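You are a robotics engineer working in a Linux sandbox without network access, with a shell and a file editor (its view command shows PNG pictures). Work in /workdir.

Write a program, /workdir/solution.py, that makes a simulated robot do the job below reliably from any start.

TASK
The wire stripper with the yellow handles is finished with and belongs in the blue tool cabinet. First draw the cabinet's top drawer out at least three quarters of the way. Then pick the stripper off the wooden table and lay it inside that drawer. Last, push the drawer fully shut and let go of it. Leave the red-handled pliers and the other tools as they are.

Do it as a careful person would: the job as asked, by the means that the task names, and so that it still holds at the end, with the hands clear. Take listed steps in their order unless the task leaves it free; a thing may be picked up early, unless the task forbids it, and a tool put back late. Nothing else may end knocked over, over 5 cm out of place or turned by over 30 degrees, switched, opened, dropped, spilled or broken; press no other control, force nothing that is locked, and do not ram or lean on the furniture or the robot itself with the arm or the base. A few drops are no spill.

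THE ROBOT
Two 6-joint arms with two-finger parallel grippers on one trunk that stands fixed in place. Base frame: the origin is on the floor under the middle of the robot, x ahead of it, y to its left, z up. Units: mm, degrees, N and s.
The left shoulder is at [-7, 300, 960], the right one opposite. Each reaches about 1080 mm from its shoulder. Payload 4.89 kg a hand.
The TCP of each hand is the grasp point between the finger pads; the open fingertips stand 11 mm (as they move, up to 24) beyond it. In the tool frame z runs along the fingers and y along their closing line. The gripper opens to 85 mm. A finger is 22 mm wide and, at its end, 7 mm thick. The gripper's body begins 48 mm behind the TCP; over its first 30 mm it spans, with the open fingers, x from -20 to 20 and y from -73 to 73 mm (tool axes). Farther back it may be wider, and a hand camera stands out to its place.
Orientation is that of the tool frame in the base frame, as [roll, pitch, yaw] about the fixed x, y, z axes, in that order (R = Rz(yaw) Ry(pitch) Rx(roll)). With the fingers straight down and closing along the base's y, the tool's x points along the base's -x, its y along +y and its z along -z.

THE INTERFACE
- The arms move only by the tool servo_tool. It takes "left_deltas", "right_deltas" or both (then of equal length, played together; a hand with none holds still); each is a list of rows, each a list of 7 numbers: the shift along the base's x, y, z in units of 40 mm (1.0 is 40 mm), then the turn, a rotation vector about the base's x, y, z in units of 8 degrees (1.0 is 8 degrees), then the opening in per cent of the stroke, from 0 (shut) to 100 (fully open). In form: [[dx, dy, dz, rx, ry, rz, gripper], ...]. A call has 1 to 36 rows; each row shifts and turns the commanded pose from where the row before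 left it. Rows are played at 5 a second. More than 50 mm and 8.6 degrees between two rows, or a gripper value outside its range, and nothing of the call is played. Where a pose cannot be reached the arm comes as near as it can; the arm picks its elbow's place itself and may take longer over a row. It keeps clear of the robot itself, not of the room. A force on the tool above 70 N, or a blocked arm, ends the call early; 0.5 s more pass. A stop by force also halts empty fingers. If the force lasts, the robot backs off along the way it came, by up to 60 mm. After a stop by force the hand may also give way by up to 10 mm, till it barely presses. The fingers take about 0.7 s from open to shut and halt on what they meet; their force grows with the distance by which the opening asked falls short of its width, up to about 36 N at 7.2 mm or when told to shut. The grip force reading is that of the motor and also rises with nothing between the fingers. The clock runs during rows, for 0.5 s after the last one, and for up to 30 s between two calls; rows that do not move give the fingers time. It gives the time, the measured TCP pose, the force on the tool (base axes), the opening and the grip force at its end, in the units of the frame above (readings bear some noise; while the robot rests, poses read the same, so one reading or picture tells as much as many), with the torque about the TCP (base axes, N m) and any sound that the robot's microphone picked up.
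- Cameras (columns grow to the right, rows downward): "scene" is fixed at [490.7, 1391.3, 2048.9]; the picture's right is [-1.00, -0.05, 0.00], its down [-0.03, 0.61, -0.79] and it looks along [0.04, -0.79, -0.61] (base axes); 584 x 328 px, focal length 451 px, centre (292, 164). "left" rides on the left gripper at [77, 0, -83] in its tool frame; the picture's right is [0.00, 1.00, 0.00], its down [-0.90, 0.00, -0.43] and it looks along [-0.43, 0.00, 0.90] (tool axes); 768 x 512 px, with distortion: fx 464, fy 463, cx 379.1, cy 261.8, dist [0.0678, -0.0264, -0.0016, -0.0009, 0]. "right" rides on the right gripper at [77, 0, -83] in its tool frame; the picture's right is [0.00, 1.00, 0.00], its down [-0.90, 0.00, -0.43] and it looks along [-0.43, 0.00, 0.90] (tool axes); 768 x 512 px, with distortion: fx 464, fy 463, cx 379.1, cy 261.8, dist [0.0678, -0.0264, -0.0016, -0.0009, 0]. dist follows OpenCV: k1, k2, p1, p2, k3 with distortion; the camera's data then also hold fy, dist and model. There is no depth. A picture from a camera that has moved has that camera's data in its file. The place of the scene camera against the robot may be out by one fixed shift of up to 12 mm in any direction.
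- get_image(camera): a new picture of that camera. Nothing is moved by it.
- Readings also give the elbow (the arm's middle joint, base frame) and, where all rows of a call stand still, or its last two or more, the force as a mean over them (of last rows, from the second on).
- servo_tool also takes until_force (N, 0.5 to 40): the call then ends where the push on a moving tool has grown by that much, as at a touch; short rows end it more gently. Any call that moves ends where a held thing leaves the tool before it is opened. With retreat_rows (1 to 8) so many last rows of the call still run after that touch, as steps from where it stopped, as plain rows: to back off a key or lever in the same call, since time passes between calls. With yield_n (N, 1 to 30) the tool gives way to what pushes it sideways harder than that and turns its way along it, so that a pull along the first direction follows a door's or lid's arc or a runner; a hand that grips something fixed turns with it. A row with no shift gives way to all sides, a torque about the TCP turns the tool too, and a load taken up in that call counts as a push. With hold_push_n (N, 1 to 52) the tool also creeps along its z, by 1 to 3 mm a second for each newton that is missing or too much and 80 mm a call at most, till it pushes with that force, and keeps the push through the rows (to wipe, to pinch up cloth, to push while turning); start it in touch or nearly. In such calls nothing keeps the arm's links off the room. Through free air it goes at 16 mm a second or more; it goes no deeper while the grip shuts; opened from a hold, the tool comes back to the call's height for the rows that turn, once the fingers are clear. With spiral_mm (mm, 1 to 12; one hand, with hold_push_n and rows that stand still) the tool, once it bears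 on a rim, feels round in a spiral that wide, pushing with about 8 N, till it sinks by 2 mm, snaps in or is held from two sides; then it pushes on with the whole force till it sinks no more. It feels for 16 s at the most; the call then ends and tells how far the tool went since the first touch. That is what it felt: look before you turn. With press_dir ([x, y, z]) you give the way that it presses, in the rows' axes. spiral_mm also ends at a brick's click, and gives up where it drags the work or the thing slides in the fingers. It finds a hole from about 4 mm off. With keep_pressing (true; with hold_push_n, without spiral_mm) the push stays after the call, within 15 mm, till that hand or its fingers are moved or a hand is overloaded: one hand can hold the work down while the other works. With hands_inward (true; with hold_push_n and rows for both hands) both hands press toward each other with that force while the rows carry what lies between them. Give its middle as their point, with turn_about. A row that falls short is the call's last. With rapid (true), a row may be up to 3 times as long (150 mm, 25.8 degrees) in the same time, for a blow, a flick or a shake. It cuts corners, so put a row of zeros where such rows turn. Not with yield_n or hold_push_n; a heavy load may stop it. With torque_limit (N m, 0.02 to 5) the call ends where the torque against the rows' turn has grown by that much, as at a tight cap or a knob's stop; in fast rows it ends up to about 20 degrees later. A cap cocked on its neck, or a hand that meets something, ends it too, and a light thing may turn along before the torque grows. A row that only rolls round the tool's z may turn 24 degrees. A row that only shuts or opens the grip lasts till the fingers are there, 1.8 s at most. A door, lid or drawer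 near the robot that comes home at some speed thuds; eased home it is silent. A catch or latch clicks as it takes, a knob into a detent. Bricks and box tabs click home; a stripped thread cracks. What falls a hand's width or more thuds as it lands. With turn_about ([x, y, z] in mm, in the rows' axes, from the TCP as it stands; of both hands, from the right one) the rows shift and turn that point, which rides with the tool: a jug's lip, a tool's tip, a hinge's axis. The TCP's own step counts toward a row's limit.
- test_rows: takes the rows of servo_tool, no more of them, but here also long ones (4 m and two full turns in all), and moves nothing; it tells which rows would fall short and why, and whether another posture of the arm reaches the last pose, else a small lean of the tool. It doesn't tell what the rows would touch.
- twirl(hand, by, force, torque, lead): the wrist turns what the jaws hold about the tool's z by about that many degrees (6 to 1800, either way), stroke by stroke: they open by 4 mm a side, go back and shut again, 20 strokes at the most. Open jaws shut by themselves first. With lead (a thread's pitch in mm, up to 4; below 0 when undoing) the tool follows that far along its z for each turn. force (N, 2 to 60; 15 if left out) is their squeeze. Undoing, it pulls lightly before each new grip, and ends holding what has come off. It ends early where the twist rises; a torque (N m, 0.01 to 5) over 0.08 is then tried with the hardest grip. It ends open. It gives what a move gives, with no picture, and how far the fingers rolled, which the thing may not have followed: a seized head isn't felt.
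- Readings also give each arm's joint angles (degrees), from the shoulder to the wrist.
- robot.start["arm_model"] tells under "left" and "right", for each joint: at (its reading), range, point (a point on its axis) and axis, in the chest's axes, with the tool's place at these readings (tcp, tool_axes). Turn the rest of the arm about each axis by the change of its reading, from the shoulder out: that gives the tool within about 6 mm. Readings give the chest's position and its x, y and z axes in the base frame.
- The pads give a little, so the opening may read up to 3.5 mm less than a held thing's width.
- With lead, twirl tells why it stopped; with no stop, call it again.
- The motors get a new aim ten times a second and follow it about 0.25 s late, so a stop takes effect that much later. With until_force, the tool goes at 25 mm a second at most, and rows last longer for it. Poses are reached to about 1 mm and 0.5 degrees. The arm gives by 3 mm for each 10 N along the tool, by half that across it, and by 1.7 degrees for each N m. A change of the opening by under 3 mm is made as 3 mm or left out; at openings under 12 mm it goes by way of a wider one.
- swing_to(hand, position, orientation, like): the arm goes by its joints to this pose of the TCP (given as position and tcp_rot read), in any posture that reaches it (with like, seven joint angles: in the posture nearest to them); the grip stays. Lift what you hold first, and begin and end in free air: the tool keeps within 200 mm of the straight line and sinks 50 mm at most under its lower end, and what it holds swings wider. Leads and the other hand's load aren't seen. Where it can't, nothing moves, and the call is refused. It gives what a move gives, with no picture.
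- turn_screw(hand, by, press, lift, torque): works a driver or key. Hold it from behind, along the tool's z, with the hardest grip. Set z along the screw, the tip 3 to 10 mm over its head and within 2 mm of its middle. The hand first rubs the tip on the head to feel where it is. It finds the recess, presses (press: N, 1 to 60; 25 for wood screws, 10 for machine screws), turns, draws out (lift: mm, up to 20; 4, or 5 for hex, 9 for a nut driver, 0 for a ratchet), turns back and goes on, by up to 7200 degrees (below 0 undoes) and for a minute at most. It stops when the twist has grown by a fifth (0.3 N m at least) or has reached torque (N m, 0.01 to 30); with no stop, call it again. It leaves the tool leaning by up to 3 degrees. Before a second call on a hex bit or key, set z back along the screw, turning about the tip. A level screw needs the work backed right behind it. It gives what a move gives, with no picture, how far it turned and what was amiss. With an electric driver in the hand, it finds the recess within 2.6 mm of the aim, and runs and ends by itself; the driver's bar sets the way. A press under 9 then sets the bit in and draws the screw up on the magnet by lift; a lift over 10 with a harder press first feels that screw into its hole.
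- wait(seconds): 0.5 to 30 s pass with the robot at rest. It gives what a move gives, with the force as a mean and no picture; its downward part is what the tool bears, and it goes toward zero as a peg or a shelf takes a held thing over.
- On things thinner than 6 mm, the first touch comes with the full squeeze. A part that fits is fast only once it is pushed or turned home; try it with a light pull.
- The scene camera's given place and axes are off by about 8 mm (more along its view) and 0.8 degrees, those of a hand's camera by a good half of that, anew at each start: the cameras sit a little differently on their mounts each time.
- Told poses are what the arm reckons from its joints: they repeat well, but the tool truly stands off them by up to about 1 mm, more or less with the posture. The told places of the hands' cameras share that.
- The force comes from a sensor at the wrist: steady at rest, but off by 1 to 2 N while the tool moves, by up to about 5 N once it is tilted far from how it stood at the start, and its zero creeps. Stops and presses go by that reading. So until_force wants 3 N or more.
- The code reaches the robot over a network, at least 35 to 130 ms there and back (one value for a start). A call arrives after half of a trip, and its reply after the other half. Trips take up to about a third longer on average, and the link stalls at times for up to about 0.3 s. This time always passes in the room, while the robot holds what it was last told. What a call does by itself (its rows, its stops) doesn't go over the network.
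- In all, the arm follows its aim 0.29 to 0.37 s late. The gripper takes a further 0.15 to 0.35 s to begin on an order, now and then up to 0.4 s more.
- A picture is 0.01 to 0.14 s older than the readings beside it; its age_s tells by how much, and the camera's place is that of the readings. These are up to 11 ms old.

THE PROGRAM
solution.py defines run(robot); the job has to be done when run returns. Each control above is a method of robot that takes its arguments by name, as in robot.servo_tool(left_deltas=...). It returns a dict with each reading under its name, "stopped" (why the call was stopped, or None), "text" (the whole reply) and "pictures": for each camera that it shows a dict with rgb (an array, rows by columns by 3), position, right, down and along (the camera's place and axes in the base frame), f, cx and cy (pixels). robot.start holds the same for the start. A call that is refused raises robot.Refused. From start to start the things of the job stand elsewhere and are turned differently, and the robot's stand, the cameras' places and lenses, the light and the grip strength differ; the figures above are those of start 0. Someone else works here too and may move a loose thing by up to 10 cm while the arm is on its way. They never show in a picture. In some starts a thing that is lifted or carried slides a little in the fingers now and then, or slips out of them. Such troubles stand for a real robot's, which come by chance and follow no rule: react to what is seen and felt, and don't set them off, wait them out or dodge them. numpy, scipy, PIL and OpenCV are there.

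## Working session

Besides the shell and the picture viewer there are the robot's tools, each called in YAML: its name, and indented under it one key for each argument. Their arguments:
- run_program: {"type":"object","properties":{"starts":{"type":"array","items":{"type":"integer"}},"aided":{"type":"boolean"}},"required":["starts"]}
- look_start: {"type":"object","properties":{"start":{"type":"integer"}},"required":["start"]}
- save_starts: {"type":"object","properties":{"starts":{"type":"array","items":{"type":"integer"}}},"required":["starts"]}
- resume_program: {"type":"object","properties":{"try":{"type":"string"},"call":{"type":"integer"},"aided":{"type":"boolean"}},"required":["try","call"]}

Start 0 reads:
time: 0.0
left_position: [472.8, 35.5, 1168.8]
left_tcp_rot: [-179.9, 0.0, -180.0]
left_contact_force: [0.0, 0.0, 0.0]
left_wrist_torque: [0.0, 0.0, 0.0]
left_finger_gap: 85.1
left_finger_force: 0.0
left_joint angles: [29.2, 7.7, 0.0, 78.0, 85.7, 89.9, 29.2]
left_elbow: [106.0, 386.2, 1381.0]
right_position: [514.6, -505.1, 1104.8]
right_tcp_rot: [-180.0, 0.0, 179.9]
right_contact_force: [0.0, 0.0, 0.0]
right_wrist_torque: [0.0, 0.0, 0.0]
right_finger_gap: 85.1
right_finger_force: 0.1
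right_joint angles: [-27.5, -6.4, 0.0, 101.6, 95.2, 90.0, -27.3]
right_elbow: [21.1, -392.0, 1382.0]
chest position: [-0.1, -0.1, 960.1]
chest axes: [[1.0, -0.0002, 0.0], [0.0002, 1.0, 0.0], [0.0, 0.0, 1.0]]
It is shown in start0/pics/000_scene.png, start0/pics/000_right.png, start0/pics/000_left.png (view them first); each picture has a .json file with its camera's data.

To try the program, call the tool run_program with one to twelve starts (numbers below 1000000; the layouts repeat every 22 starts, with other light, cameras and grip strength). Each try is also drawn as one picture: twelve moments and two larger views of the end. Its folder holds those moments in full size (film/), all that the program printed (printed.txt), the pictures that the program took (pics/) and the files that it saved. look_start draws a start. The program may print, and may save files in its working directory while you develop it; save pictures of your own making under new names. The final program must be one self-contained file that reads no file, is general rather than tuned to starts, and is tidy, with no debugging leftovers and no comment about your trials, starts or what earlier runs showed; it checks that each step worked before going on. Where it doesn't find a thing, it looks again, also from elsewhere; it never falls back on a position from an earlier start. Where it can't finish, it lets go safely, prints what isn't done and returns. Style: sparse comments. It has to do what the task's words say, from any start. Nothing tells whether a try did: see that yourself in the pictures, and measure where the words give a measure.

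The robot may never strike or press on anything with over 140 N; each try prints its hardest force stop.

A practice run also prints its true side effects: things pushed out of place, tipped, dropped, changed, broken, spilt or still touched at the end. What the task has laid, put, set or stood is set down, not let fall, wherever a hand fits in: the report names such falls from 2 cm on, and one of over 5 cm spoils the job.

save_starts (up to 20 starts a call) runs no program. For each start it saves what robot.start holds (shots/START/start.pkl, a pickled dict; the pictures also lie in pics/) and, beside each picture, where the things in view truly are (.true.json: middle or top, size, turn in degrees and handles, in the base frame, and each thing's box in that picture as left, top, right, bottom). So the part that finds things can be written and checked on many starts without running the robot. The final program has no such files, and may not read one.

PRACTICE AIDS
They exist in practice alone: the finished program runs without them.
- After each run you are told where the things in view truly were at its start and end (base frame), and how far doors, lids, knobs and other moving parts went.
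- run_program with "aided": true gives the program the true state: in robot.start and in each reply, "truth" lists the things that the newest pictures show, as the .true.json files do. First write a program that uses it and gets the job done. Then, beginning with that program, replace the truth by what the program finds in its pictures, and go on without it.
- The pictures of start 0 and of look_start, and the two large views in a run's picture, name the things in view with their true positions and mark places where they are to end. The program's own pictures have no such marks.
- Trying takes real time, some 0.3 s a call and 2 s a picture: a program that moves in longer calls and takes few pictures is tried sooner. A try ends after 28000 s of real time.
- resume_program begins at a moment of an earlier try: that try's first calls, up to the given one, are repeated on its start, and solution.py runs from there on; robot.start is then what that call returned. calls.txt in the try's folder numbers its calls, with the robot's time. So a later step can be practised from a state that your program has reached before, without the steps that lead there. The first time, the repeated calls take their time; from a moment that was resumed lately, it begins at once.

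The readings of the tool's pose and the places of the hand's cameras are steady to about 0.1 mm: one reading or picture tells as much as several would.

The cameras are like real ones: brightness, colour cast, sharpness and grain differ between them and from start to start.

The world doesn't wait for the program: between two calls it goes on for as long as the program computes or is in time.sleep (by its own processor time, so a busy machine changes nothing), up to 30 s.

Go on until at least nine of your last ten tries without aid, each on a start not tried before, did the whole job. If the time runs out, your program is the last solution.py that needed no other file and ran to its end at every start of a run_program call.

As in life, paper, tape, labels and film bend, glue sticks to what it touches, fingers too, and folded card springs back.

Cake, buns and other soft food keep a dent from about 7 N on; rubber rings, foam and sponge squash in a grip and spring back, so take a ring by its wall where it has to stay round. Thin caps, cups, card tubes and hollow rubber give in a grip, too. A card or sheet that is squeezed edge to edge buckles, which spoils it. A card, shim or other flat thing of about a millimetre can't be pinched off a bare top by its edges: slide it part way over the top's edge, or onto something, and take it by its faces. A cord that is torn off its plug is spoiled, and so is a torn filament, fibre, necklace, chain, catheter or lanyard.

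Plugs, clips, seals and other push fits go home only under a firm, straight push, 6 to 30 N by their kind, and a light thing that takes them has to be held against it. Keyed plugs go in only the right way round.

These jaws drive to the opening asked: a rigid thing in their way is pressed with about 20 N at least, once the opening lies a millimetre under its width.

```bash
cd /workdir; ls -laR . | head -60; for f in start0/pics/*.json; do echo $f; cat $f; echo; done; python3 -V; nproc; free -g; pip list 2>/dev/null
```

```text
.:
total 16
drwxr-xr-x  4 agent agent 4096 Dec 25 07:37 .
drwxr-xr-x 22 root  root  4096 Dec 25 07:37 ..
drwxr-xr-x  2 agent agent 4096 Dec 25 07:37 pics
drwxr-xr-x  3 agent agent 4096 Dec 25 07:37 start0

./pics:
total 8
drwxr-xr-x 2 agent agent 4096 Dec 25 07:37 .
drwxr-xr-x 4 agent agent 4096 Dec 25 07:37 ..

./start0:
total 12
drwxr-xr-x 3 agent agent 4096 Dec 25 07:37 .
drwxr-xr-x 4 agent agent 4096 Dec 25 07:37 ..
drwxr-xr-x 2 agent agent 4096 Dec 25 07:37 pics

./start0/pics:
total 1308
drwxr-xr-x 2 agent agent   4096 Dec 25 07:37 .
drwxr-xr-x 3 agent agent   4096 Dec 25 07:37 ..
-rw-r--r-- 1 agent agent    272 Jan  1  1970 000_left.json
-rw-r--r-- 1 agent agent 555797 Jan  1  1970 000_left.png
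-rw-r--r-- 1 agent agent    274 Jan  1  1970 000_right.json
-rw-r--r-- 1 agent agent 450932 Jan  1  1970 000_right.png
-rw-r--r-- 1 agent agent    197 Jan  1  1970 000_scene.json
-rw-r--r-- 1 agent agent 305656 Jan  1  1970 000_scene.png
start0/pics/000_left.json
{"position": [395.6, 35.7, 1251.9], "right": [-0.0012, 1.0, -0.0007], "down": [0.903, 0.0013, 0.4298], "along": [0.4298, -0.0001, -0.903], "f": 464.0, "cx": 379.1, "cy": 261.8, "fy": 463.0, "dist": [0.0678, -0.0264, -0.0016, -0.0009, 0], "model": "radial", "age_s": 0.114}
start0/pics/000_right.json
{"position": [437.3, -506.3, 1187.7], "right": [0.0014, 1.0, 0.0009], "down": [0.9028, -0.0017, 0.4302], "along": [0.4302, 0.0002, -0.9028], "f": 464.0, "cx": 379.1, "cy": 261.8, "fy": 463.0, "dist": [0.0678, -0.0264, -0.0016, -0.0009, 0], "model": "radial", "age_s": 0.118}
start0/pics/000_scene.json
{"position": [490.7, 1391.3, 2048.9], "right": [-0.9989, -0.0477, 0.0], "down": [-0.0293, 0.6133, -0.7893], "along": [0.0377, -0.7884, -0.614], "f": 450.6, "cx": 292.0, "cy": 164.0, "age_s": 0.106}
Python 3.13.15
2
               total        used        free      shared  buff/cache   available
Mem:               3           0           3           0           0           3
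Swap:              0           0           0
```

View /workdir/start0/pics/000_scene.png

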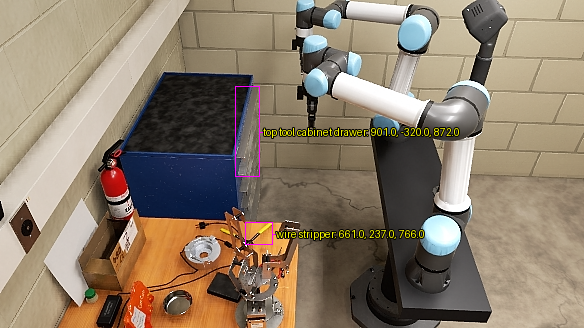

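View /workdir/start0/pics/000_right.png

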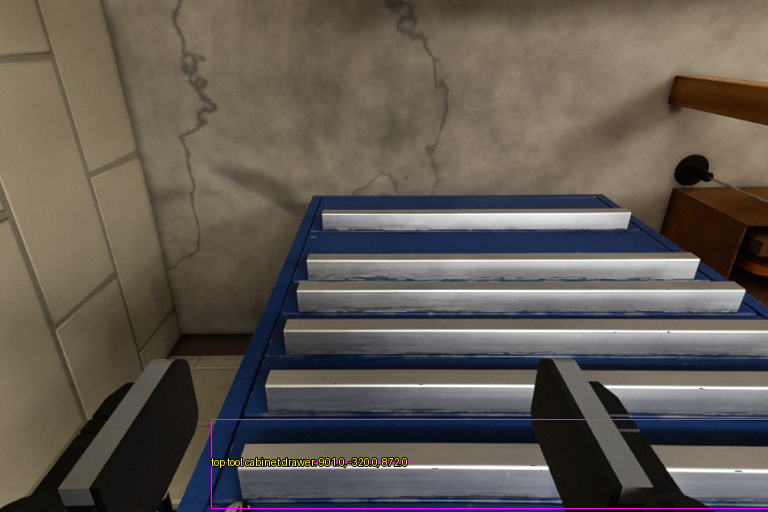

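View /workdir/start0/pics/000_left.png

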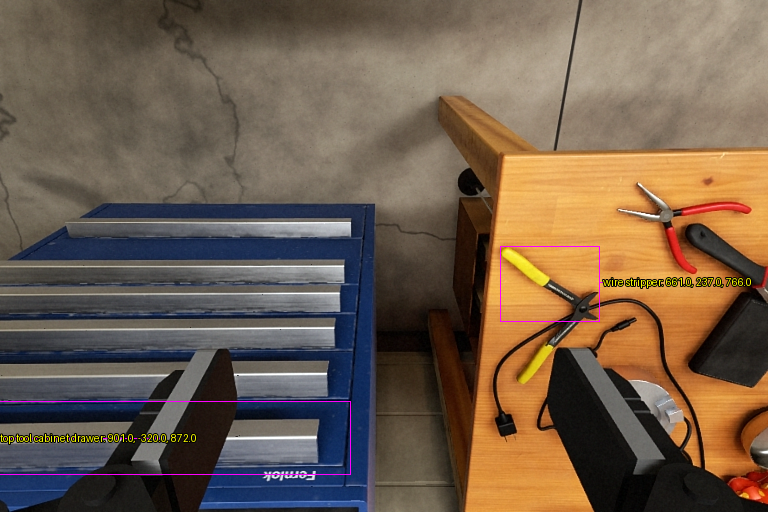

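save_starts:
  starts: [0,1,2,3,4,5,6,7,8,9,10,11,12,13,14,15,16,17,18,19]

```text
shots/0: start.pkl, pics/000_scene.true.json, pics/000_right.true.json, pics/000_left.true.json
shots/1: start.pkl, pics/000_scene.true.json, pics/000_right.true.json, pics/000_left.true.json
shots/2: start.pkl, pics/000_scene.true.json, pics/000_right.true.json, pics/000_left.true.json
shots/3: start.pkl, pics/000_scene.true.json, pics/000_right.true.json, pics/000_left.true.json
shots/4: start.pkl, pics/000_scene.true.json, pics/000_right.true.json, pics/000_left.true.json
shots/5: start.pkl, pics/000_scene.true.json, pics/000_right.true.json, pics/000_left.true.json
shots/6: start.pkl, pics/000_scene.true.json, pics/000_right.true.json, pics/000_left.true.json
shots/7: start.pkl, pics/000_scene.true.json, pics/000_right.true.json, pics/000_left.true.json
shots/8: start.pkl, pics/000_scene.true.json, pics/000_right.true.json, pics/000_left.true.json
shots/9: start.pkl, pics/000_scene.true.json, pics/000_right.true.json, pics/000_left.true.json
shots/10: start.pkl, pics/000_scene.true.json, pics/000_right.true.json, pics/000_left.true.json
shots/11: start.pkl, pics/000_scene.true.json, pics/000_right.true.json, pics/000_left.true.json
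shots/12: start.pkl, pics/000_scene.true.json, pics/000_right.true.json, pics/000_left.true.json
shots/13: start.pkl, pics/000_scene.true.json, pics/000_right.true.json, pics/000_left.true.json
shots/14: start.pkl, pics/000_scene.true.json, pics/000_right.true.json, pics/000_left.true.json
shots/15: start.pkl, pics/000_scene.true.json, pics/000_right.true.json, pics/000_left.true.json
shots/16: start.pkl, pics/000_scene.true.json, pics/000_right.true.json, pics/000_left.true.json
shots/17: start.pkl, pics/000_scene.true.json, pics/000_right.true.json, pics/000_left.true.json
shots/18: start.pkl, pics/000_scene.true.json, pics/000_right.true.json, pics/000_left.true.json
shots/19: start.pkl, pics/000_scene.true.json, pics/000_right.true.json, pics/000_left.true.json
```

```bash
cd /workdir; ls -R shots | head -40; python3 -c "
import numpy, scipy, cv2, PIL; print(numpy.__version__, scipy.__version__, cv2.__version__, PIL.__version__)"; python3 -c "import matplotlib"
```

```text
shots:
0
1
10
11
12
13
14
15
16
17
18
19
2
3
4
5
6
7
8
9

shots/0:
pics
start.pkl

shots/0/pics:
000_left.json
000_left.png
000_left.true.json
000_right.json
000_right.png
000_right.true.json
000_scene.json
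000_scene.png
000_scene.true.json

shots/1:
pics
start.pkl
2.3.5 1.16.1 4.12.0 12.3.0Traceback (most recent call last):
  File "<string>", line 1, in <module>
    import matplotlib
ModuleNotFoundError: No module named 'matplotlib'
```

```bash
cd /workdir; for f in shots/0/pics/*.true.json; do echo $f; cat $f; echo; done; python3 -c "
import pickle
d=pickle.load(open('shots/0/start.pkl','rb'))
for k,v in d.items():
    if k=='pictures':
        for c,p in v.items(): print(c,{a:(b if a!='rgb' else b.shape) for a,b in p.items()})
    else: print(k,repr(v))
"
```

```text
shots/0/pics/000_left.true.json
{"time_s": 0.0, "things": [{"name": "top tool cabinet drawer", "centre": [901.0, -320.0, 872.0], "handles": [[738.0, -320.0, 912.0]], "moves": "slides", "axis": [-1.0, 0.0, 0.0], "now": 0.0, "shut_open": [0.0, 375.0], "box": [-25, 401, 350, 474]}, {"name": "wire stripper", "centre": [661.0, 237.0, 766.0], "size": [157.0, 25.0, 11.0], "yaw": -123.0, "tilt": 0, "foot_top_z": [760.0, 771.0], "box": [500, 246, 599, 321]}]}
shots/0/pics/000_right.true.json
{"time_s": 0.0, "things": [{"name": "top tool cabinet drawer", "centre": [901.0, -320.0, 872.0], "handles": [[738.0, -320.0, 912.0]], "moves": "slides", "axis": [-1.0, 0.0, 0.0], "now": 0.0, "shut_open": [0.0, 375.0], "box": [211, 419, 782, 508]}, {"name": "wire stripper", "centre": [661.0, 237.0, 766.0], "size": [157.0, 25.0, 11.0], "yaw": -123.0, "tilt": 0, "foot_top_z": [760.0, 771.0]}]}
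shots/0/pics/000_scene.true.json
{"time_s": 0.0, "things": [{"name": "top tool cabinet drawer", "centre": [901.0, -320.0, 872.0], "handles": [[738.0, -320.0, 912.0]], "moves": "slides", "axis": [-1.0, 0.0, 0.0], "now": 0.0, "shut_open": [0.0, 375.0], "box": [235, 86, 259, 176]}, {"name": "wire stripper", "centre": [661.0, 237.0, 766.0], "size": [157.0, 25.0, 11.0], "yaw": -123.0, "tilt": 0, "foot_top_z": [760.0, 771.0], "box": [245, 222, 272, 244]}]}
stopped None
text 'time: 0.0\nleft_position: [472.8, 35.5, 1168.8]\nleft_tcp_rot: [-179.9, 0.0, -180.0]\nleft_contact_force: [0.0, 0.0, 0.0]\nleft_wrist_torque: [0.0, 0.0, 0.0]\nleft_finger_gap: 85.1\nleft_finger_force: 0.0\nleft_joint angles: [29.2, 7.7, 0.0, 78.0, 85.7, 89.9, 29.2]\nleft_elbow: [106.0, 386.2, 1381.0]\nright_position: [514.6, -505.1, 1104.8]\nright_tcp_rot: [-180.0, 0.0, 179.9]\nright_contact_force: [0.0, 0.0, 0.0]\nright_wrist_torque: [0.0, 0.0, 0.0]\nright_finger_gap: 85.1\nright_finger_force: 0.1\nright_joint angles: [-27.5, -6.4, 0.0, 101.6, 95.2, 90.0, -27.3]\nright_elbow: [21.1, -392.0, 1382.0]\nchest position: [-0.1, -0.1, 960.1]\nchest axes: [[1.0, -0.0002, 0.0], [0.0002, 1.0, 0.0], [0.0, 0.0, 1.0]]'
time 0.0
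left_position [472.8, 35.5, 1168.8]
left_tcp_rot [-179.9, 0.0, -180.0]
left_contact_force [0.0, 0.0, 0.0]
left_wrist_torque [0.0, 0.0, 0.0]
left_finger_gap 85.1
left_finger_force 0.0
left_joint angles [29.2, 7.7, 0.0, 78.0, 85.7, 89.9, 29.2]
left_elbow [106.0, 386.2, 1381.0]
right_position [514.6, -505.1, 1104.8]
right_tcp_rot [-180.0, 0.0, 179.9]
right_contact_force [0.0, 0.0, 0.0]
right_wrist_torque [0.0, 0.0, 0.0]
right_finger_gap 85.1
right_finger_force 0.1
right_joint angles [-27.5, -6.4, 0.0, 101.6, 95.2, 90.0, -27.3]
right_elbow [21.1, -392.0, 1382.0]
chest position [-0.1, -0.1, 960.1]
chest axes [[1.0, -0.0002, 0.0], [0.0002, 1.0, 0.0], [0.0, 0.0, 1.0]]
scene {'position': array([ 490.7, 1391.3, 2048.9]), 'right': array([-0.9989, -0.0477,  0.    ]), 'down': array([-0.0293,  0.6133, -0.7893]), 'along': array([ 0.0377, -0.7884, -0.614 ]), 'f': 450.6, 'cx': 292.0, 'cy': 164.0, 'age_s': 0.106, 'rgb': (328, 584, 3)}
right {'position': array([ 437.3, -506.3, 1187.7]), 'right': array([1.4e-03, 1.0e+00, 9.0e-04]), 'down': array([ 0.9028, -0.0017,  0.4302]), 'along': array([ 4.302e-01,  2.000e-04, -9.028e-01]), 'f': 464.0, 'cx': 379.1, 'cy': 261.8, 'fy': 463.0, 'dist': array([ 0.0678, -0.0264, -0.0016, -0.0009,  0.    ]), 'model': 'radial', 'age_s': 0.118, 'rgb': (512, 768, 3)}
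left {'position': array([ 395.6,   35.7, 1251.9]), 'right': array([-1.2e-03,  1.0e+00, -7.0e-04]), 'down': array([0.903 , 0.0013, 0.4298]), 'along': array([ 4.298e-01, -1.000e-04, -9.030e-01]), 'f': 464.0, 'cx': 379.1, 'cy': 261.8, 'fy': 463.0, 'dist': array([ 0.0678, -0.0264, -0.0016, -0.0009,  0.    ]), 'model': 'radial', 'age_s': 0.114, 'rgb': (512, 768, 3)}
arm_model {'left': {'at': [29.18, 7.71, 0.0, 77.95, 85.68, 89.92, 29.21], 'range': [[-170.0, 170.0], [-95.0, 112.0], [0.0, 0.0], [2.0, 164.0], [-66.0, 273.0], [-170.0, 170.0], [-175.0, 175.0]], 'point': [[60.0, 420.0, 0.0], [-7.3, 299.5, 0.0], [-7.3, 299.5, 0.0], [106.3, 386.1, 421.2], [447.6, 195.5, 450.8], [385.7, 84.6, 450.8], [473.0, 35.7, 350.9]], 'axis': [[0.0, 0.0, -1.0], [0.4876, 0.8731, 0.0], [0.0, 0.0, 0.0], [0.4876, 0.8731, 0.0], [-0.4876, -0.8731, 0.0], [0.8731, -0.4876, 0.0003], [0.0004, 0.0013, 1.0]], 'slides': [False, False, False, False, False, False, False], 'tcp': [472.9, 35.6, 208.8], 'tool_axes': [[-1.0, -0.0005, 0.0004], [-0.0005, 1.0, -0.0013], [-0.0004, -0.0013, -1.0]]}, 'right': {'at': [-27.46, -6.44, 0.0, 101.64, 95.22, 89.99, -27.32], 'range': [[-170.0, 170.0], [-95.0, 112.0], [0.0, 0.0], [2.0, 164.0], [-66.0, 273.0], [-170.0, 170.0], [-175.0, 175.0]], 'point': [[60.0, -420.0, 0.0], [123.6, -297.5, 0.0], [123.6, -297.5, 0.0], [20.9, -391.8, 422.3], [367.4, -571.8, 386.7], [425.9, -459.1, 386.7], [514.7, -505.2, 286.8]], 'axis': [[0.0, 0.0, 1.0], [0.4611, 0.8874, 0.0], [0.0, 0.0, 0.0], [0.4611, 0.8874, 0.0], [-0.4611, -0.8874, 0.0], [-0.8874, 0.4611, -0.0002], [0.0002, 0.0, -1.0]], 'slides': [False, False, False, False, False, False, False], 'tcp': [514.7, -505.2, 144.7], 'tool_axes': [[-1.0, 0.0023, -0.0002], [0.0023, 1.0, 0.0], [0.0002, 0.0, -1.0]]}}
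```

```bash
cd /workdir; python3 -c "
import pickle,json
for s in range(20):
    d=pickle.load(open(f'shots/{s}/start.pkl','rb'))
    print(s,d['left_position'],d['left_tcp_rot'],d['right_position'],d['right_tcp_rot'],d['chest position'],d['pictures']['scene']['position'])
    seen={}
    for c in ['scene','left','right']:
        t=json.load(open(f'shots/{s}/pics/000_{c}.true.json'))
        t=t if isinstance(t,list) else t.get('things',t)
        for o in t:
            seen[o['name']]={k:v for k,v in o.items() if k not in('name','box')}
    for k,v in seen.items(): print('    ',k,v)
"
```

```text
0 [472.8, 35.5, 1168.8] [-179.9, 0.0, -180.0] [514.6, -505.1, 1104.8] [-180.0, 0.0, 179.9] [-0.1, -0.1, 960.1] [ 490.7 1391.3 2048.9]
     top tool cabinet drawer {'centre': [901.0, -320.0, 872.0], 'handles': [[738.0, -320.0, 912.0]], 'moves': 'slides', 'axis': [-1.0, 0.0, 0.0], 'now': 0.0, 'shut_open': [0.0, 375.0]}
     wire stripper {'centre': [661.0, 237.0, 766.0], 'size': [157.0, 25.0, 11.0], 'yaw': -123.0, 'tilt': 0, 'foot_top_z': [760.0, 771.0]}
1 [472.7, 35.9, 1118.8] [-179.9, 0.1, 180.0] [539.7, -389.7, 1192.0] [-179.9, 0.0, -180.0] [0.2, -0.0, 960.0] [ 811.1  681.2 2174.5]
     top tool cabinet drawer {'centre': [901.0, -320.0, 872.0], 'handles': [[738.0, -320.0, 912.0]], 'moves': 'slides', 'axis': [-1.0, 0.0, 0.0], 'now': 0.0, 'shut_open': [0.0, 375.0]}
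     wire stripper {'centre': [640.0, 215.0, 766.0], 'size': [157.0, 25.0, 11.0], 'yaw': -165.0, 'tilt': 2, 'foot_top_z': [759.0, 772.0]}
     stripper handle {'centre': [716.0, 151.0, 763.0], 'handles': [[722.0, 134.0, 762.0]], 'moves': 'turns', 'axis': [0.0, -0.04, 1.0], 'pivot': [691.0, 225.0, 767.0], 'now': 90.0, 'shut_open': [7.0, 105.0]}
2 [369.1, 532.7, 1111.5] [-180.0, 0.1, 180.0] [474.2, 10.0, 1103.1] [-180.0, 0.0, 180.0] [0.1, -0.0, 960.0] [1095.5 -209.4 1810.1]
     top tool cabinet drawer {'centre': [934.0, 482.0, 872.0], 'handles': [[819.0, 366.0, 912.0]], 'moves': 'slides', 'axis': [-0.71, -0.71, 0.0], 'now': 0.0, 'shut_open': [0.0, 375.0]}
     wire stripper {'centre': [376.0, 701.0, 766.0], 'size': [157.0, 25.0, 11.0], 'yaw': -68.0, 'tilt': 0, 'foot_top_z': [760.0, 771.0]}
     short claw finger {'centre': [181.0, 916.0, 1074.0], 'moves': 'turns', 'axis': [0.03, -1.0, 0.0], 'pivot': [135.0, 916.0, 1021.0], 'now': 0.0, 'shut_open': [26.0, -9.0]}
     pliers handle {'centre': [238.0, 750.0, 764.0], 'handles': [[246.0, 781.0, 765.0]], 'moves': 'turns', 'axis': [0.0, 0.0, -1.0], 'pivot': [230.0, 721.0, 765.0], 'now': 34.0, 'shut_open': [0.0, 48.0]}
     stripper handle {'centre': [430.0, 785.0, 766.0], 'handles': [[445.0, 793.0, 766.0]], 'moves': 'turns', 'axis': [0.0, 0.0, 1.0], 'pivot': [360.0, 750.0, 767.0], 'now': 90.0, 'shut_open': [7.0, 105.0]}
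     long-nose pliers {'centre': [214.0, 730.0, 765.0], 'size': [140.0, 32.0, 9.0], 'yaw': 126.0, 'tilt': 0, 'foot_top_z': [760.0, 769.0]}
     plug tail {'centre': [373.0, 814.0, 766.0], 'corners': [[389.0, 819.0, 768.0], [356.0, 811.0, 764.0], [360.0, 809.0, 764.0], [389.0, 819.0, 768.0]], 'top_z': 768.0}
     barrel plug {'centre': [341.0, 814.0, 764.0], 'size': [31.0, 8.0, 9.0], 'yaw': -12.0, 'tilt': 0, 'foot_top_z': [760.0, 769.0]}
     ferrite bead {'centre': [403.0, 820.0, 768.0], 'size': [28.0, 16.0, 17.0], 'yaw': 7.0, 'tilt': 0, 'foot_top_z': [760.0, 777.0]}
3 [472.7, 41.1, 1171.4] [-180.0, 0.0, 180.0] [518.1, -479.5, 1163.7] [-179.9, 0.1, 180.0] [0.1, -0.1, 959.9] [ 835.6  833.3 2056. ]
     top tool cabinet drawer {'centre': [951.0, -320.0, 872.0], 'handles': [[788.0, -320.0, 912.0]], 'moves': 'slides', 'axis': [-1.0, 0.0, 0.0], 'now': 0.0, 'shut_open': [0.0, 375.0]}
     wire stripper {'centre': [678.0, 209.0, 766.0], 'size': [157.0, 25.0, 11.0], 'yaw': -135.0, 'tilt': 0, 'foot_top_z': [760.0, 771.0]}
4 [510.4, 568.2, 1176.9] [180.0, 0.0, -180.0] [384.8, 49.8, 1096.5] [180.0, 0.0, 180.0] [-0.1, 0.0, 960.0] [ 826.  -352.2 1808.1]
     top tool cabinet drawer {'centre': [899.0, 446.0, 872.0], 'handles': [[783.0, 331.0, 912.0]], 'moves': 'slides', 'axis': [-0.71, -0.71, 0.0], 'now': 0.0, 'shut_open': [0.0, 375.0]}
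     wire stripper {'centre': [351.0, 669.0, 766.0], 'size': [157.0, 25.0, 11.0], 'yaw': 35.0, 'tilt': 0, 'foot_top_z': [760.0, 771.0]}
5 [521.3, 543.3, 1092.9] [-180.0, 0.0, -179.9] [380.9, 72.6, 1117.4] [179.9, 0.0, -179.9] [0.1, -0.0, 959.9] [ 687.3 -478.2 1657.4]
     top tool cabinet drawer {'centre': [934.0, 482.0, 872.0], 'handles': [[819.0, 367.0, 912.0]], 'moves': 'slides', 'axis': [-0.71, -0.71, 0.0], 'now': 0.0, 'shut_open': [0.0, 375.0]}
     wire stripper {'centre': [350.0, 689.0, 766.0], 'size': [157.0, 25.0, 11.0], 'yaw': -36.0, 'tilt': 3, 'foot_top_z': [759.0, 772.0]}
     adapter plug {'centre': [544.0, 832.0, 769.0], 'size': [24.0, 19.0, 36.0], 'yaw': -25.0, 'tilt': 90, 'foot_top_z': [760.0, 779.0]}
     ferrite bead {'centre': [403.0, 817.0, 768.0], 'size': [28.0, 16.0, 17.0], 'yaw': 8.0, 'tilt': 10, 'foot_top_z': [759.0, 778.0]}
     stripper handle {'centre': [346.0, 791.0, 771.0], 'handles': [[354.0, 806.0, 771.0]], 'moves': 'turns', 'axis': [-0.04, -0.05, 1.0], 'pivot': [310.0, 722.0, 767.0], 'now': 93.4, 'shut_open': [7.0, 105.0]}
6 [473.7, 21.0, 1169.6] [-180.0, 0.0, 180.0] [472.8, -400.3, 1133.6] [-179.9, 0.0, 180.0] [0.1, 0.1, 960.0] [ 603.9  462.6 1894.9]
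     top tool cabinet drawer {'centre': [951.0, -320.0, 872.0], 'handles': [[788.0, -320.0, 912.0]], 'moves': 'slides', 'axis': [-1.0, 0.0, 0.0], 'now': 0.0, 'shut_open': [0.0, 375.0]}
     wire stripper {'centre': [685.0, 216.0, 766.0], 'size': [157.0, 25.0, 11.0], 'yaw': -25.0, 'tilt': 0, 'foot_top_z': [760.0, 771.0]}
7 [469.2, 67.1, 1163.7] [180.0, 0.0, 179.9] [477.4, -386.8, 1112.3] [-179.8, 0.0, -180.0] [0.1, 0.2, 960.0] [ 573.3 1316.8 2157.2]
     top tool cabinet drawer {'centre': [901.0, -320.0, 872.0], 'handles': [[738.0, -320.0, 912.0]], 'moves': 'slides', 'axis': [-1.0, 0.0, 0.0], 'now': 0.0, 'shut_open': [0.0, 375.0]}
     wire stripper {'centre': [668.0, 230.0, 766.0], 'size': [157.0, 25.0, 11.0], 'yaw': -70.0, 'tilt': 2, 'foot_top_z': [760.0, 772.0]}
8 [467.9, 80.8, 1178.9] [179.9, 0.1, -180.0] [448.7, -336.5, 1191.6] [-180.0, -0.1, -180.0] [0.1, 0.1, 960.2] [ 699.   757.3 1593.9]
     top tool cabinet drawer {'centre': [1001.0, -320.0, 872.0], 'handles': [[838.0, -320.0, 912.0]], 'moves': 'slides', 'axis': [-1.0, 0.0, 0.0], 'now': 0.0, 'shut_open': [0.0, 375.0]}
     wire stripper {'centre': [711.0, 204.0, 766.0], 'size': [157.0, 25.0, 11.0], 'yaw': -36.0, 'tilt': 0, 'foot_top_z': [760.0, 771.0]}
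9 [468.8, 73.2, 1173.3] [-180.0, 0.0, 180.0] [499.9, -442.2, 1179.3] [-179.9, 0.0, 180.0] [-0.1, -0.0, 960.0] [ 564.3 -959.4 1774.1]
     top tool cabinet drawer {'centre': [951.0, -320.0, 872.0], 'handles': [[788.0, -320.0, 912.0]], 'moves': 'slides', 'axis': [-1.0, 0.0, 0.0], 'now': 0.0, 'shut_open': [0.0, 375.0]}
     wire stripper {'centre': [755.0, 217.0, 768.0], 'size': [157.0, 25.0, 11.0], 'yaw': 13.0, 'tilt': 2, 'foot_top_z': [759.0, 776.0]}
10 [471.7, 54.4, 1181.9] [-179.9, 0.1, -179.9] [616.2, -437.9, 1100.4] [-180.0, -0.1, -180.0] [-0.1, 0.0, 960.1] [ 609.   677.2 1724.6]
     top tool cabinet drawer {'centre': [1001.0, -270.0, 872.0], 'handles': [[838.0, -270.0, 912.0]], 'moves': 'slides', 'axis': [-1.0, 0.0, 0.0], 'now': 0.0, 'shut_open': [0.0, 375.0]}
     wire stripper {'centre': [792.0, 254.0, 766.0], 'size': [157.0, 25.0, 11.0], 'yaw': -17.0, 'tilt': 5, 'foot_top_z': [759.0, 772.0]}
11 [463.0, 103.6, 1155.3] [-180.0, 0.0, -180.0] [502.0, -332.8, 1115.1] [-180.0, 0.0, 179.9] [-0.0, 0.0, 959.9] [ -70.7 -760.1 1523.1]
     top tool cabinet drawer {'centre': [951.0, -320.0, 872.0], 'handles': [[788.0, -320.0, 912.0]], 'moves': 'slides', 'axis': [-1.0, 0.0, 0.0], 'now': 0.0, 'shut_open': [0.0, 375.0]}
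     wire stripper {'centre': [725.0, 222.0, 768.0], 'size': [157.0, 25.0, 11.0], 'yaw': -161.0, 'tilt': 5, 'foot_top_z': [758.0, 778.0]}
12 [474.1, 21.7, 1117.1] [-179.9, 0.1, -179.9] [521.4, -462.8, 1093.1] [180.0, 0.0, 179.9] [0.0, -0.0, 960.0] [ 836.   684.4 1686. ]
     top tool cabinet drawer {'centre': [1001.0, -320.0, 872.0], 'handles': [[838.0, -320.0, 912.0]], 'moves': 'slides', 'axis': [-1.0, 0.0, 0.0], 'now': 0.0, 'shut_open': [0.0, 375.0]}
     wire stripper {'centre': [794.0, 213.0, 766.0], 'size': [157.0, 25.0, 11.0], 'yaw': -19.0, 'tilt': 0, 'foot_top_z': [760.0, 771.0]}
13 [552.0, 92.1, 1093.5] [-180.0, 0.0, 180.0] [540.9, -464.3, 1162.5] [179.9, -0.1, 179.9] [-0.1, 0.0, 959.8] [ 674.2  740.5 2147.2]
     top tool cabinet drawer {'centre': [901.0, -320.0, 872.0], 'handles': [[738.0, -320.0, 912.0]], 'moves': 'slides', 'axis': [-1.0, 0.0, 0.0], 'now': 0.0, 'shut_open': [0.0, 375.0]}
     wire stripper {'centre': [581.0, 212.0, 766.0], 'size': [157.0, 25.0, 11.0], 'yaw': -129.0, 'tilt': 0, 'foot_top_z': [760.0, 771.0]}
     stripper handle {'centre': [680.0, 205.0, 766.0], 'handles': [[694.0, 195.0, 766.0]], 'moves': 'turns', 'axis': [0.0, 0.0, 1.0], 'pivot': [616.0, 250.0, 767.0], 'now': 90.0, 'shut_open': [7.0, 105.0]}
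     pliers handle {'centre': [599.0, 362.0, 764.0], 'handles': [[626.0, 379.0, 765.0]], 'moves': 'turns', 'axis': [0.0, 0.0, -1.0], 'pivot': [572.0, 347.0, 765.0], 'now': 34.0, 'shut_open': [0.0, 48.0]}
     long-nose pliers {'centre': [567.0, 365.0, 765.0], 'size': [140.0, 32.0, 9.0], 'yaw': 81.0, 'tilt': 0, 'foot_top_z': [760.0, 769.0]}
     plug tail {'centre': [739.0, 312.0, 766.0], 'corners': [[754.0, 304.0, 768.0], [725.0, 322.0, 764.0], [727.0, 317.0, 764.0], [754.0, 304.0, 768.0]], 'top_z': 768.0}
     ferrite bead {'centre': [765.0, 295.0, 768.0], 'size': [28.0, 16.0, 17.0], 'yaw': -38.0, 'tilt': 0, 'foot_top_z': [760.0, 777.0]}
     barrel plug {'centre': [717.0, 334.0, 764.0], 'size': [31.0, 8.0, 9.0], 'yaw': -57.0, 'tilt': 0, 'foot_top_z': [760.0, 769.0]}
14 [469.8, 67.0, 1179.8] [-179.9, 0.1, 180.0] [501.2, -382.3, 1118.9] [-179.7, 0.1, -179.9] [-0.1, 0.1, 959.9] [ 801.6 -901.7 1841.3]
     top tool cabinet drawer {'centre': [1001.0, -320.0, 872.0], 'handles': [[838.0, -320.0, 912.0]], 'moves': 'slides', 'axis': [-1.0, 0.0, 0.0], 'now': 0.0, 'shut_open': [0.0, 375.0]}
     wire stripper {'centre': [682.0, 234.0, 766.0], 'size': [157.0, 25.0, 11.0], 'yaw': 13.0, 'tilt': 1, 'foot_top_z': [760.0, 771.0]}
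15 [553.9, 85.3, 1096.3] [180.0, 0.0, 180.0] [448.2, -336.7, 1161.6] [180.0, 0.0, -180.0] [-0.0, 0.1, 960.0] [ -12.1 -845.7 1568.9]
     top tool cabinet drawer {'centre': [901.0, -320.0, 872.0], 'handles': [[738.0, -320.0, 912.0]], 'moves': 'slides', 'axis': [-1.0, 0.0, 0.0], 'now': 0.0, 'shut_open': [0.0, 375.0]}
     wire stripper {'centre': [688.0, 209.0, 768.0], 'size': [157.0, 25.0, 11.0], 'yaw': -150.0, 'tilt': 5, 'foot_top_z': [758.0, 779.0]}
     stripper handle {'centre': [778.0, 167.0, 765.0], 'handles': [[788.0, 153.0, 763.0]], 'moves': 'turns', 'axis': [0.0, -0.09, 1.0], 'pivot': [734.0, 231.0, 772.0], 'now': 90.0, 'shut_open': [7.0, 105.0]}
     pliers handle {'centre': [599.0, 362.0, 764.0], 'handles': [[626.0, 379.0, 765.0]], 'moves': 'turns', 'axis': [0.0, 0.0, -1.0], 'pivot': [572.0, 347.0, 765.0], 'now': 34.0, 'shut_open': [0.0, 48.0]}
     long-nose pliers {'centre': [567.0, 365.0, 765.0], 'size': [140.0, 32.0, 9.0], 'yaw': 81.0, 'tilt': 0, 'foot_top_z': [760.0, 769.0]}
     plug tail {'centre': [739.0, 312.0, 766.0], 'corners': [[754.0, 304.0, 768.0], [725.0, 322.0, 764.0], [727.0, 317.0, 764.0], [754.0, 304.0, 768.0]], 'top_z': 768.0}
     ferrite bead {'centre': [765.0, 295.0, 768.0], 'size': [28.0, 16.0, 17.0], 'yaw': -38.0, 'tilt': 0, 'foot_top_z': [760.0, 777.0]}
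     barrel plug {'centre': [717.0, 334.0, 764.0], 'size': [31.0, 8.0, 9.0], 'yaw': -57.0, 'tilt': 0, 'foot_top_z': [760.0, 769.0]}
16 [542.4, 140.1, 1153.1] [-180.0, 0.0, 180.0] [622.8, -505.1, 1123.1] [180.0, 0.0, -180.0] [0.1, -0.1, 959.9] [ 519.2  833.8 1517.2]
     top tool cabinet drawer {'centre': [1001.0, -270.0, 872.0], 'handles': [[838.0, -270.0, 912.0]], 'moves': 'slides', 'axis': [-1.0, 0.0, 0.0], 'now': 0.0, 'shut_open': [0.0, 375.0]}
     wire stripper {'centre': [660.0, 283.0, 766.0], 'size': [157.0, 25.0, 11.0], 'yaw': -160.0, 'tilt': 1, 'foot_top_z': [760.0, 771.0]}
     stripper handle {'centre': [742.0, 225.0, 765.0], 'handles': [[749.0, 210.0, 765.0]], 'moves': 'turns', 'axis': [0.0, -0.01, 1.0], 'pivot': [710.0, 297.0, 767.0], 'now': 90.0, 'shut_open': [7.0, 105.0]}
17 [552.6, 91.9, 1083.8] [179.9, -0.1, 180.0] [526.6, -367.2, 1109.1] [-180.0, 0.0, 179.9] [-0.1, -0.1, 960.1] [ 556.2  525.7 1843.8]
     top tool cabinet drawer {'centre': [901.0, -320.0, 872.0], 'handles': [[738.0, -320.0, 912.0]], 'moves': 'slides', 'axis': [-1.0, 0.0, 0.0], 'now': 0.0, 'shut_open': [0.0, 375.0]}
     wire stripper {'centre': [665.0, 199.0, 766.0], 'size': [157.0, 25.0, 11.0], 'yaw': 4.0, 'tilt': 0, 'foot_top_z': [760.0, 771.0]}
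     stripper handle {'centre': [602.0, 276.0, 766.0], 'handles': [[599.0, 293.0, 766.0]], 'moves': 'turns', 'axis': [0.0, 0.0, 1.0], 'pivot': [613.0, 199.0, 767.0], 'now': 90.0, 'shut_open': [7.0, 105.0]}
     pliers handle {'centre': [599.0, 362.0, 764.0], 'handles': [[626.0, 379.0, 765.0]], 'moves': 'turns', 'axis': [0.0, 0.0, -1.0], 'pivot': [572.0, 347.0, 765.0], 'now': 34.0, 'shut_open': [0.0, 48.0]}
     long-nose pliers {'centre': [567.0, 365.0, 765.0], 'size': [140.0, 32.0, 9.0], 'yaw': 81.0, 'tilt': 0, 'foot_top_z': [760.0, 769.0]}
     plug tail {'centre': [739.0, 312.0, 766.0], 'corners': [[754.0, 304.0, 768.0], [725.0, 322.0, 764.0], [727.0, 317.0, 764.0], [754.0, 304.0, 768.0]], 'top_z': 768.0}
     ferrite bead {'centre': [765.0, 295.0, 768.0], 'size': [28.0, 16.0, 17.0], 'yaw': -38.0, 'tilt': 0, 'foot_top_z': [760.0, 777.0]}
     barrel plug {'centre': [717.0, 334.0, 764.0], 'size': [31.0, 8.0, 9.0], 'yaw': -57.0, 'tilt': 0, 'foot_top_z': [760.0, 769.0]}
18 [458.2, 123.0, 1189.6] [180.0, 0.1, 179.8] [543.9, -373.8, 1194.2] [-179.8, 0.1, -180.0] [-0.2, -0.0, 960.0] [ 516.8  735.5 1667.9]
     top tool cabinet drawer {'centre': [951.0, -270.0, 872.0], 'handles': [[788.0, -270.0, 912.0]], 'moves': 'slides', 'axis': [-1.0, 0.0, 0.0], 'now': 0.0, 'shut_open': [0.0, 375.0]}
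     wire stripper {'centre': [646.0, 272.0, 766.0], 'size': [157.0, 25.0, 11.0], 'yaw': 6.0, 'tilt': 0, 'foot_top_z': [760.0, 771.0]}
19 [473.9, 17.4, 1151.6] [180.0, 0.0, 180.0] [466.0, -549.1, 1089.5] [-179.9, 0.2, 180.0] [0.1, -0.2, 960.1] [ 717.  -961.  1760.8]
     top tool cabinet drawer {'centre': [751.0, -320.0, 872.0], 'handles': [[588.0, -320.0, 912.0]], 'moves': 'slides', 'axis': [-1.0, 0.0, 0.0], 'now': 0.0, 'shut_open': [0.0, 375.0]}
     wire stripper {'centre': [419.0, 224.0, 766.0], 'size': [157.0, 25.0, 11.0], 'yaw': -157.0, 'tilt': 1, 'foot_top_z': [760.0, 771.0]}
     stripper handle {'centre': [504.0, 173.0, 765.0], 'handles': [[512.0, 157.0, 765.0]], 'moves': 'turns', 'axis': [0.0, -0.01, 1.0], 'pivot': [468.0, 242.0, 767.0], 'now': 90.0, 'shut_open': [7.0, 105.0]}
```

save_starts:
  starts: [20,21,22,23,24,25,26,27,28,29,30,31,32,33,34,35,36,37,38,39]

```text
shots/20: start.pkl, pics/000_scene.true.json, pics/000_right.true.json, pics/000_left.true.json
shots/21: start.pkl, pics/000_scene.true.json, pics/000_right.true.json, pics/000_left.true.json
shots/22: start.pkl, pics/000_scene.true.json, pics/000_right.true.json, pics/000_left.true.json
shots/23: start.pkl, pics/000_scene.true.json, pics/000_right.true.json, pics/000_left.true.json
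shots/24: start.pkl, pics/000_scene.true.json, pics/000_right.true.json, pics/000_left.true.json
shots/25: start.pkl, pics/000_scene.true.json, pics/000_right.true.json, pics/000_left.true.json
shots/26: start.pkl, pics/000_scene.true.json, pics/000_right.true.json, pics/000_left.true.json
shots/27: start.pkl, pics/000_scene.true.json, pics/000_right.true.json, pics/000_left.true.json
shots/28: start.pkl, pics/000_scene.true.json, pics/000_right.true.json, pics/000_left.true.json
shots/29: start.pkl, pics/000_scene.true.json, pics/000_right.true.json, pics/000_left.true.json
shots/30: start.pkl, pics/000_scene.true.json, pics/000_right.true.json, pics/000_left.true.json
shots/31: start.pkl, pics/000_scene.true.json, pics/000_right.true.json, pics/000_left.true.json
shots/32: start.pkl, pics/000_scene.true.json, pics/000_right.true.json, pics/000_left.true.json
shots/33: start.pkl, pics/000_scene.true.json, pics/000_right.true.json, pics/000_left.true.json
shots/34: start.pkl, pics/000_scene.true.json, pics/000_right.true.json, pics/000_left.true.json
shots/35: start.pkl, pics/000_scene.true.json, pics/000_right.true.json, pics/000_left.true.json
shots/36: start.pkl, pics/000_scene.true.json, pics/000_right.true.json, pics/000_left.true.json
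shots/37: start.pkl, pics/000_scene.true.json, pics/000_right.true.json, pics/000_left.true.json
shots/38: start.pkl, pics/000_scene.true.json, pics/000_right.true.json, pics/000_left.true.json
shots/39: start.pkl, pics/000_scene.true.json, pics/000_right.true.json, pics/000_left.true.json
```

```bash
cd /workdir; mkdir -p dev; cat > dev/mont.py <<'E'
import cv2,sys,numpy as np
def mont(files,out,cols=3,w=640,labels=None):
    ims=[]
    for i,f in enumerate(files):
        im=cv2.imread(f) if isinstance(f,str) else f
        im=cv2.resize(im,(w,int(im.shape[0]*w/im.shape[1])),interpolation=cv2.INTER_AREA)
        cv2.putText(im,str(labels[i]) if labels else str(i),(5,20),0,0.7,(0,255,0),2)
        ims.append(im)
    h=max(i.shape[0] for i in ims)
    ims=[cv2.copyMakeBorder(i,0,h-i.shape[0],0,0,0) for i in ims]
    while len(ims)%cols: ims.append(np.zeros_like(ims[0]))
    cv2.imwrite(out,np.vstack([np.hstack(ims[i:i+cols]) for i in range(0,len(ims),cols)]))
if __name__=='__main__':
    mont(sys.argv[4:],sys.argv[1],int(sys.argv[2]),int(sys.argv[3]),[f.split('/')[-1][:-4] for f in sys.argv[4:]])
E
cd dev; python3 -c "
from mont import *
for c in ['scene','left','right']:
    mont([f'../shots/{s}/pics/000_{c}.png' for s in range(22)],f'm_{c}.png',4,480,list(range(22)))
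"
```

```text
(no output)
```

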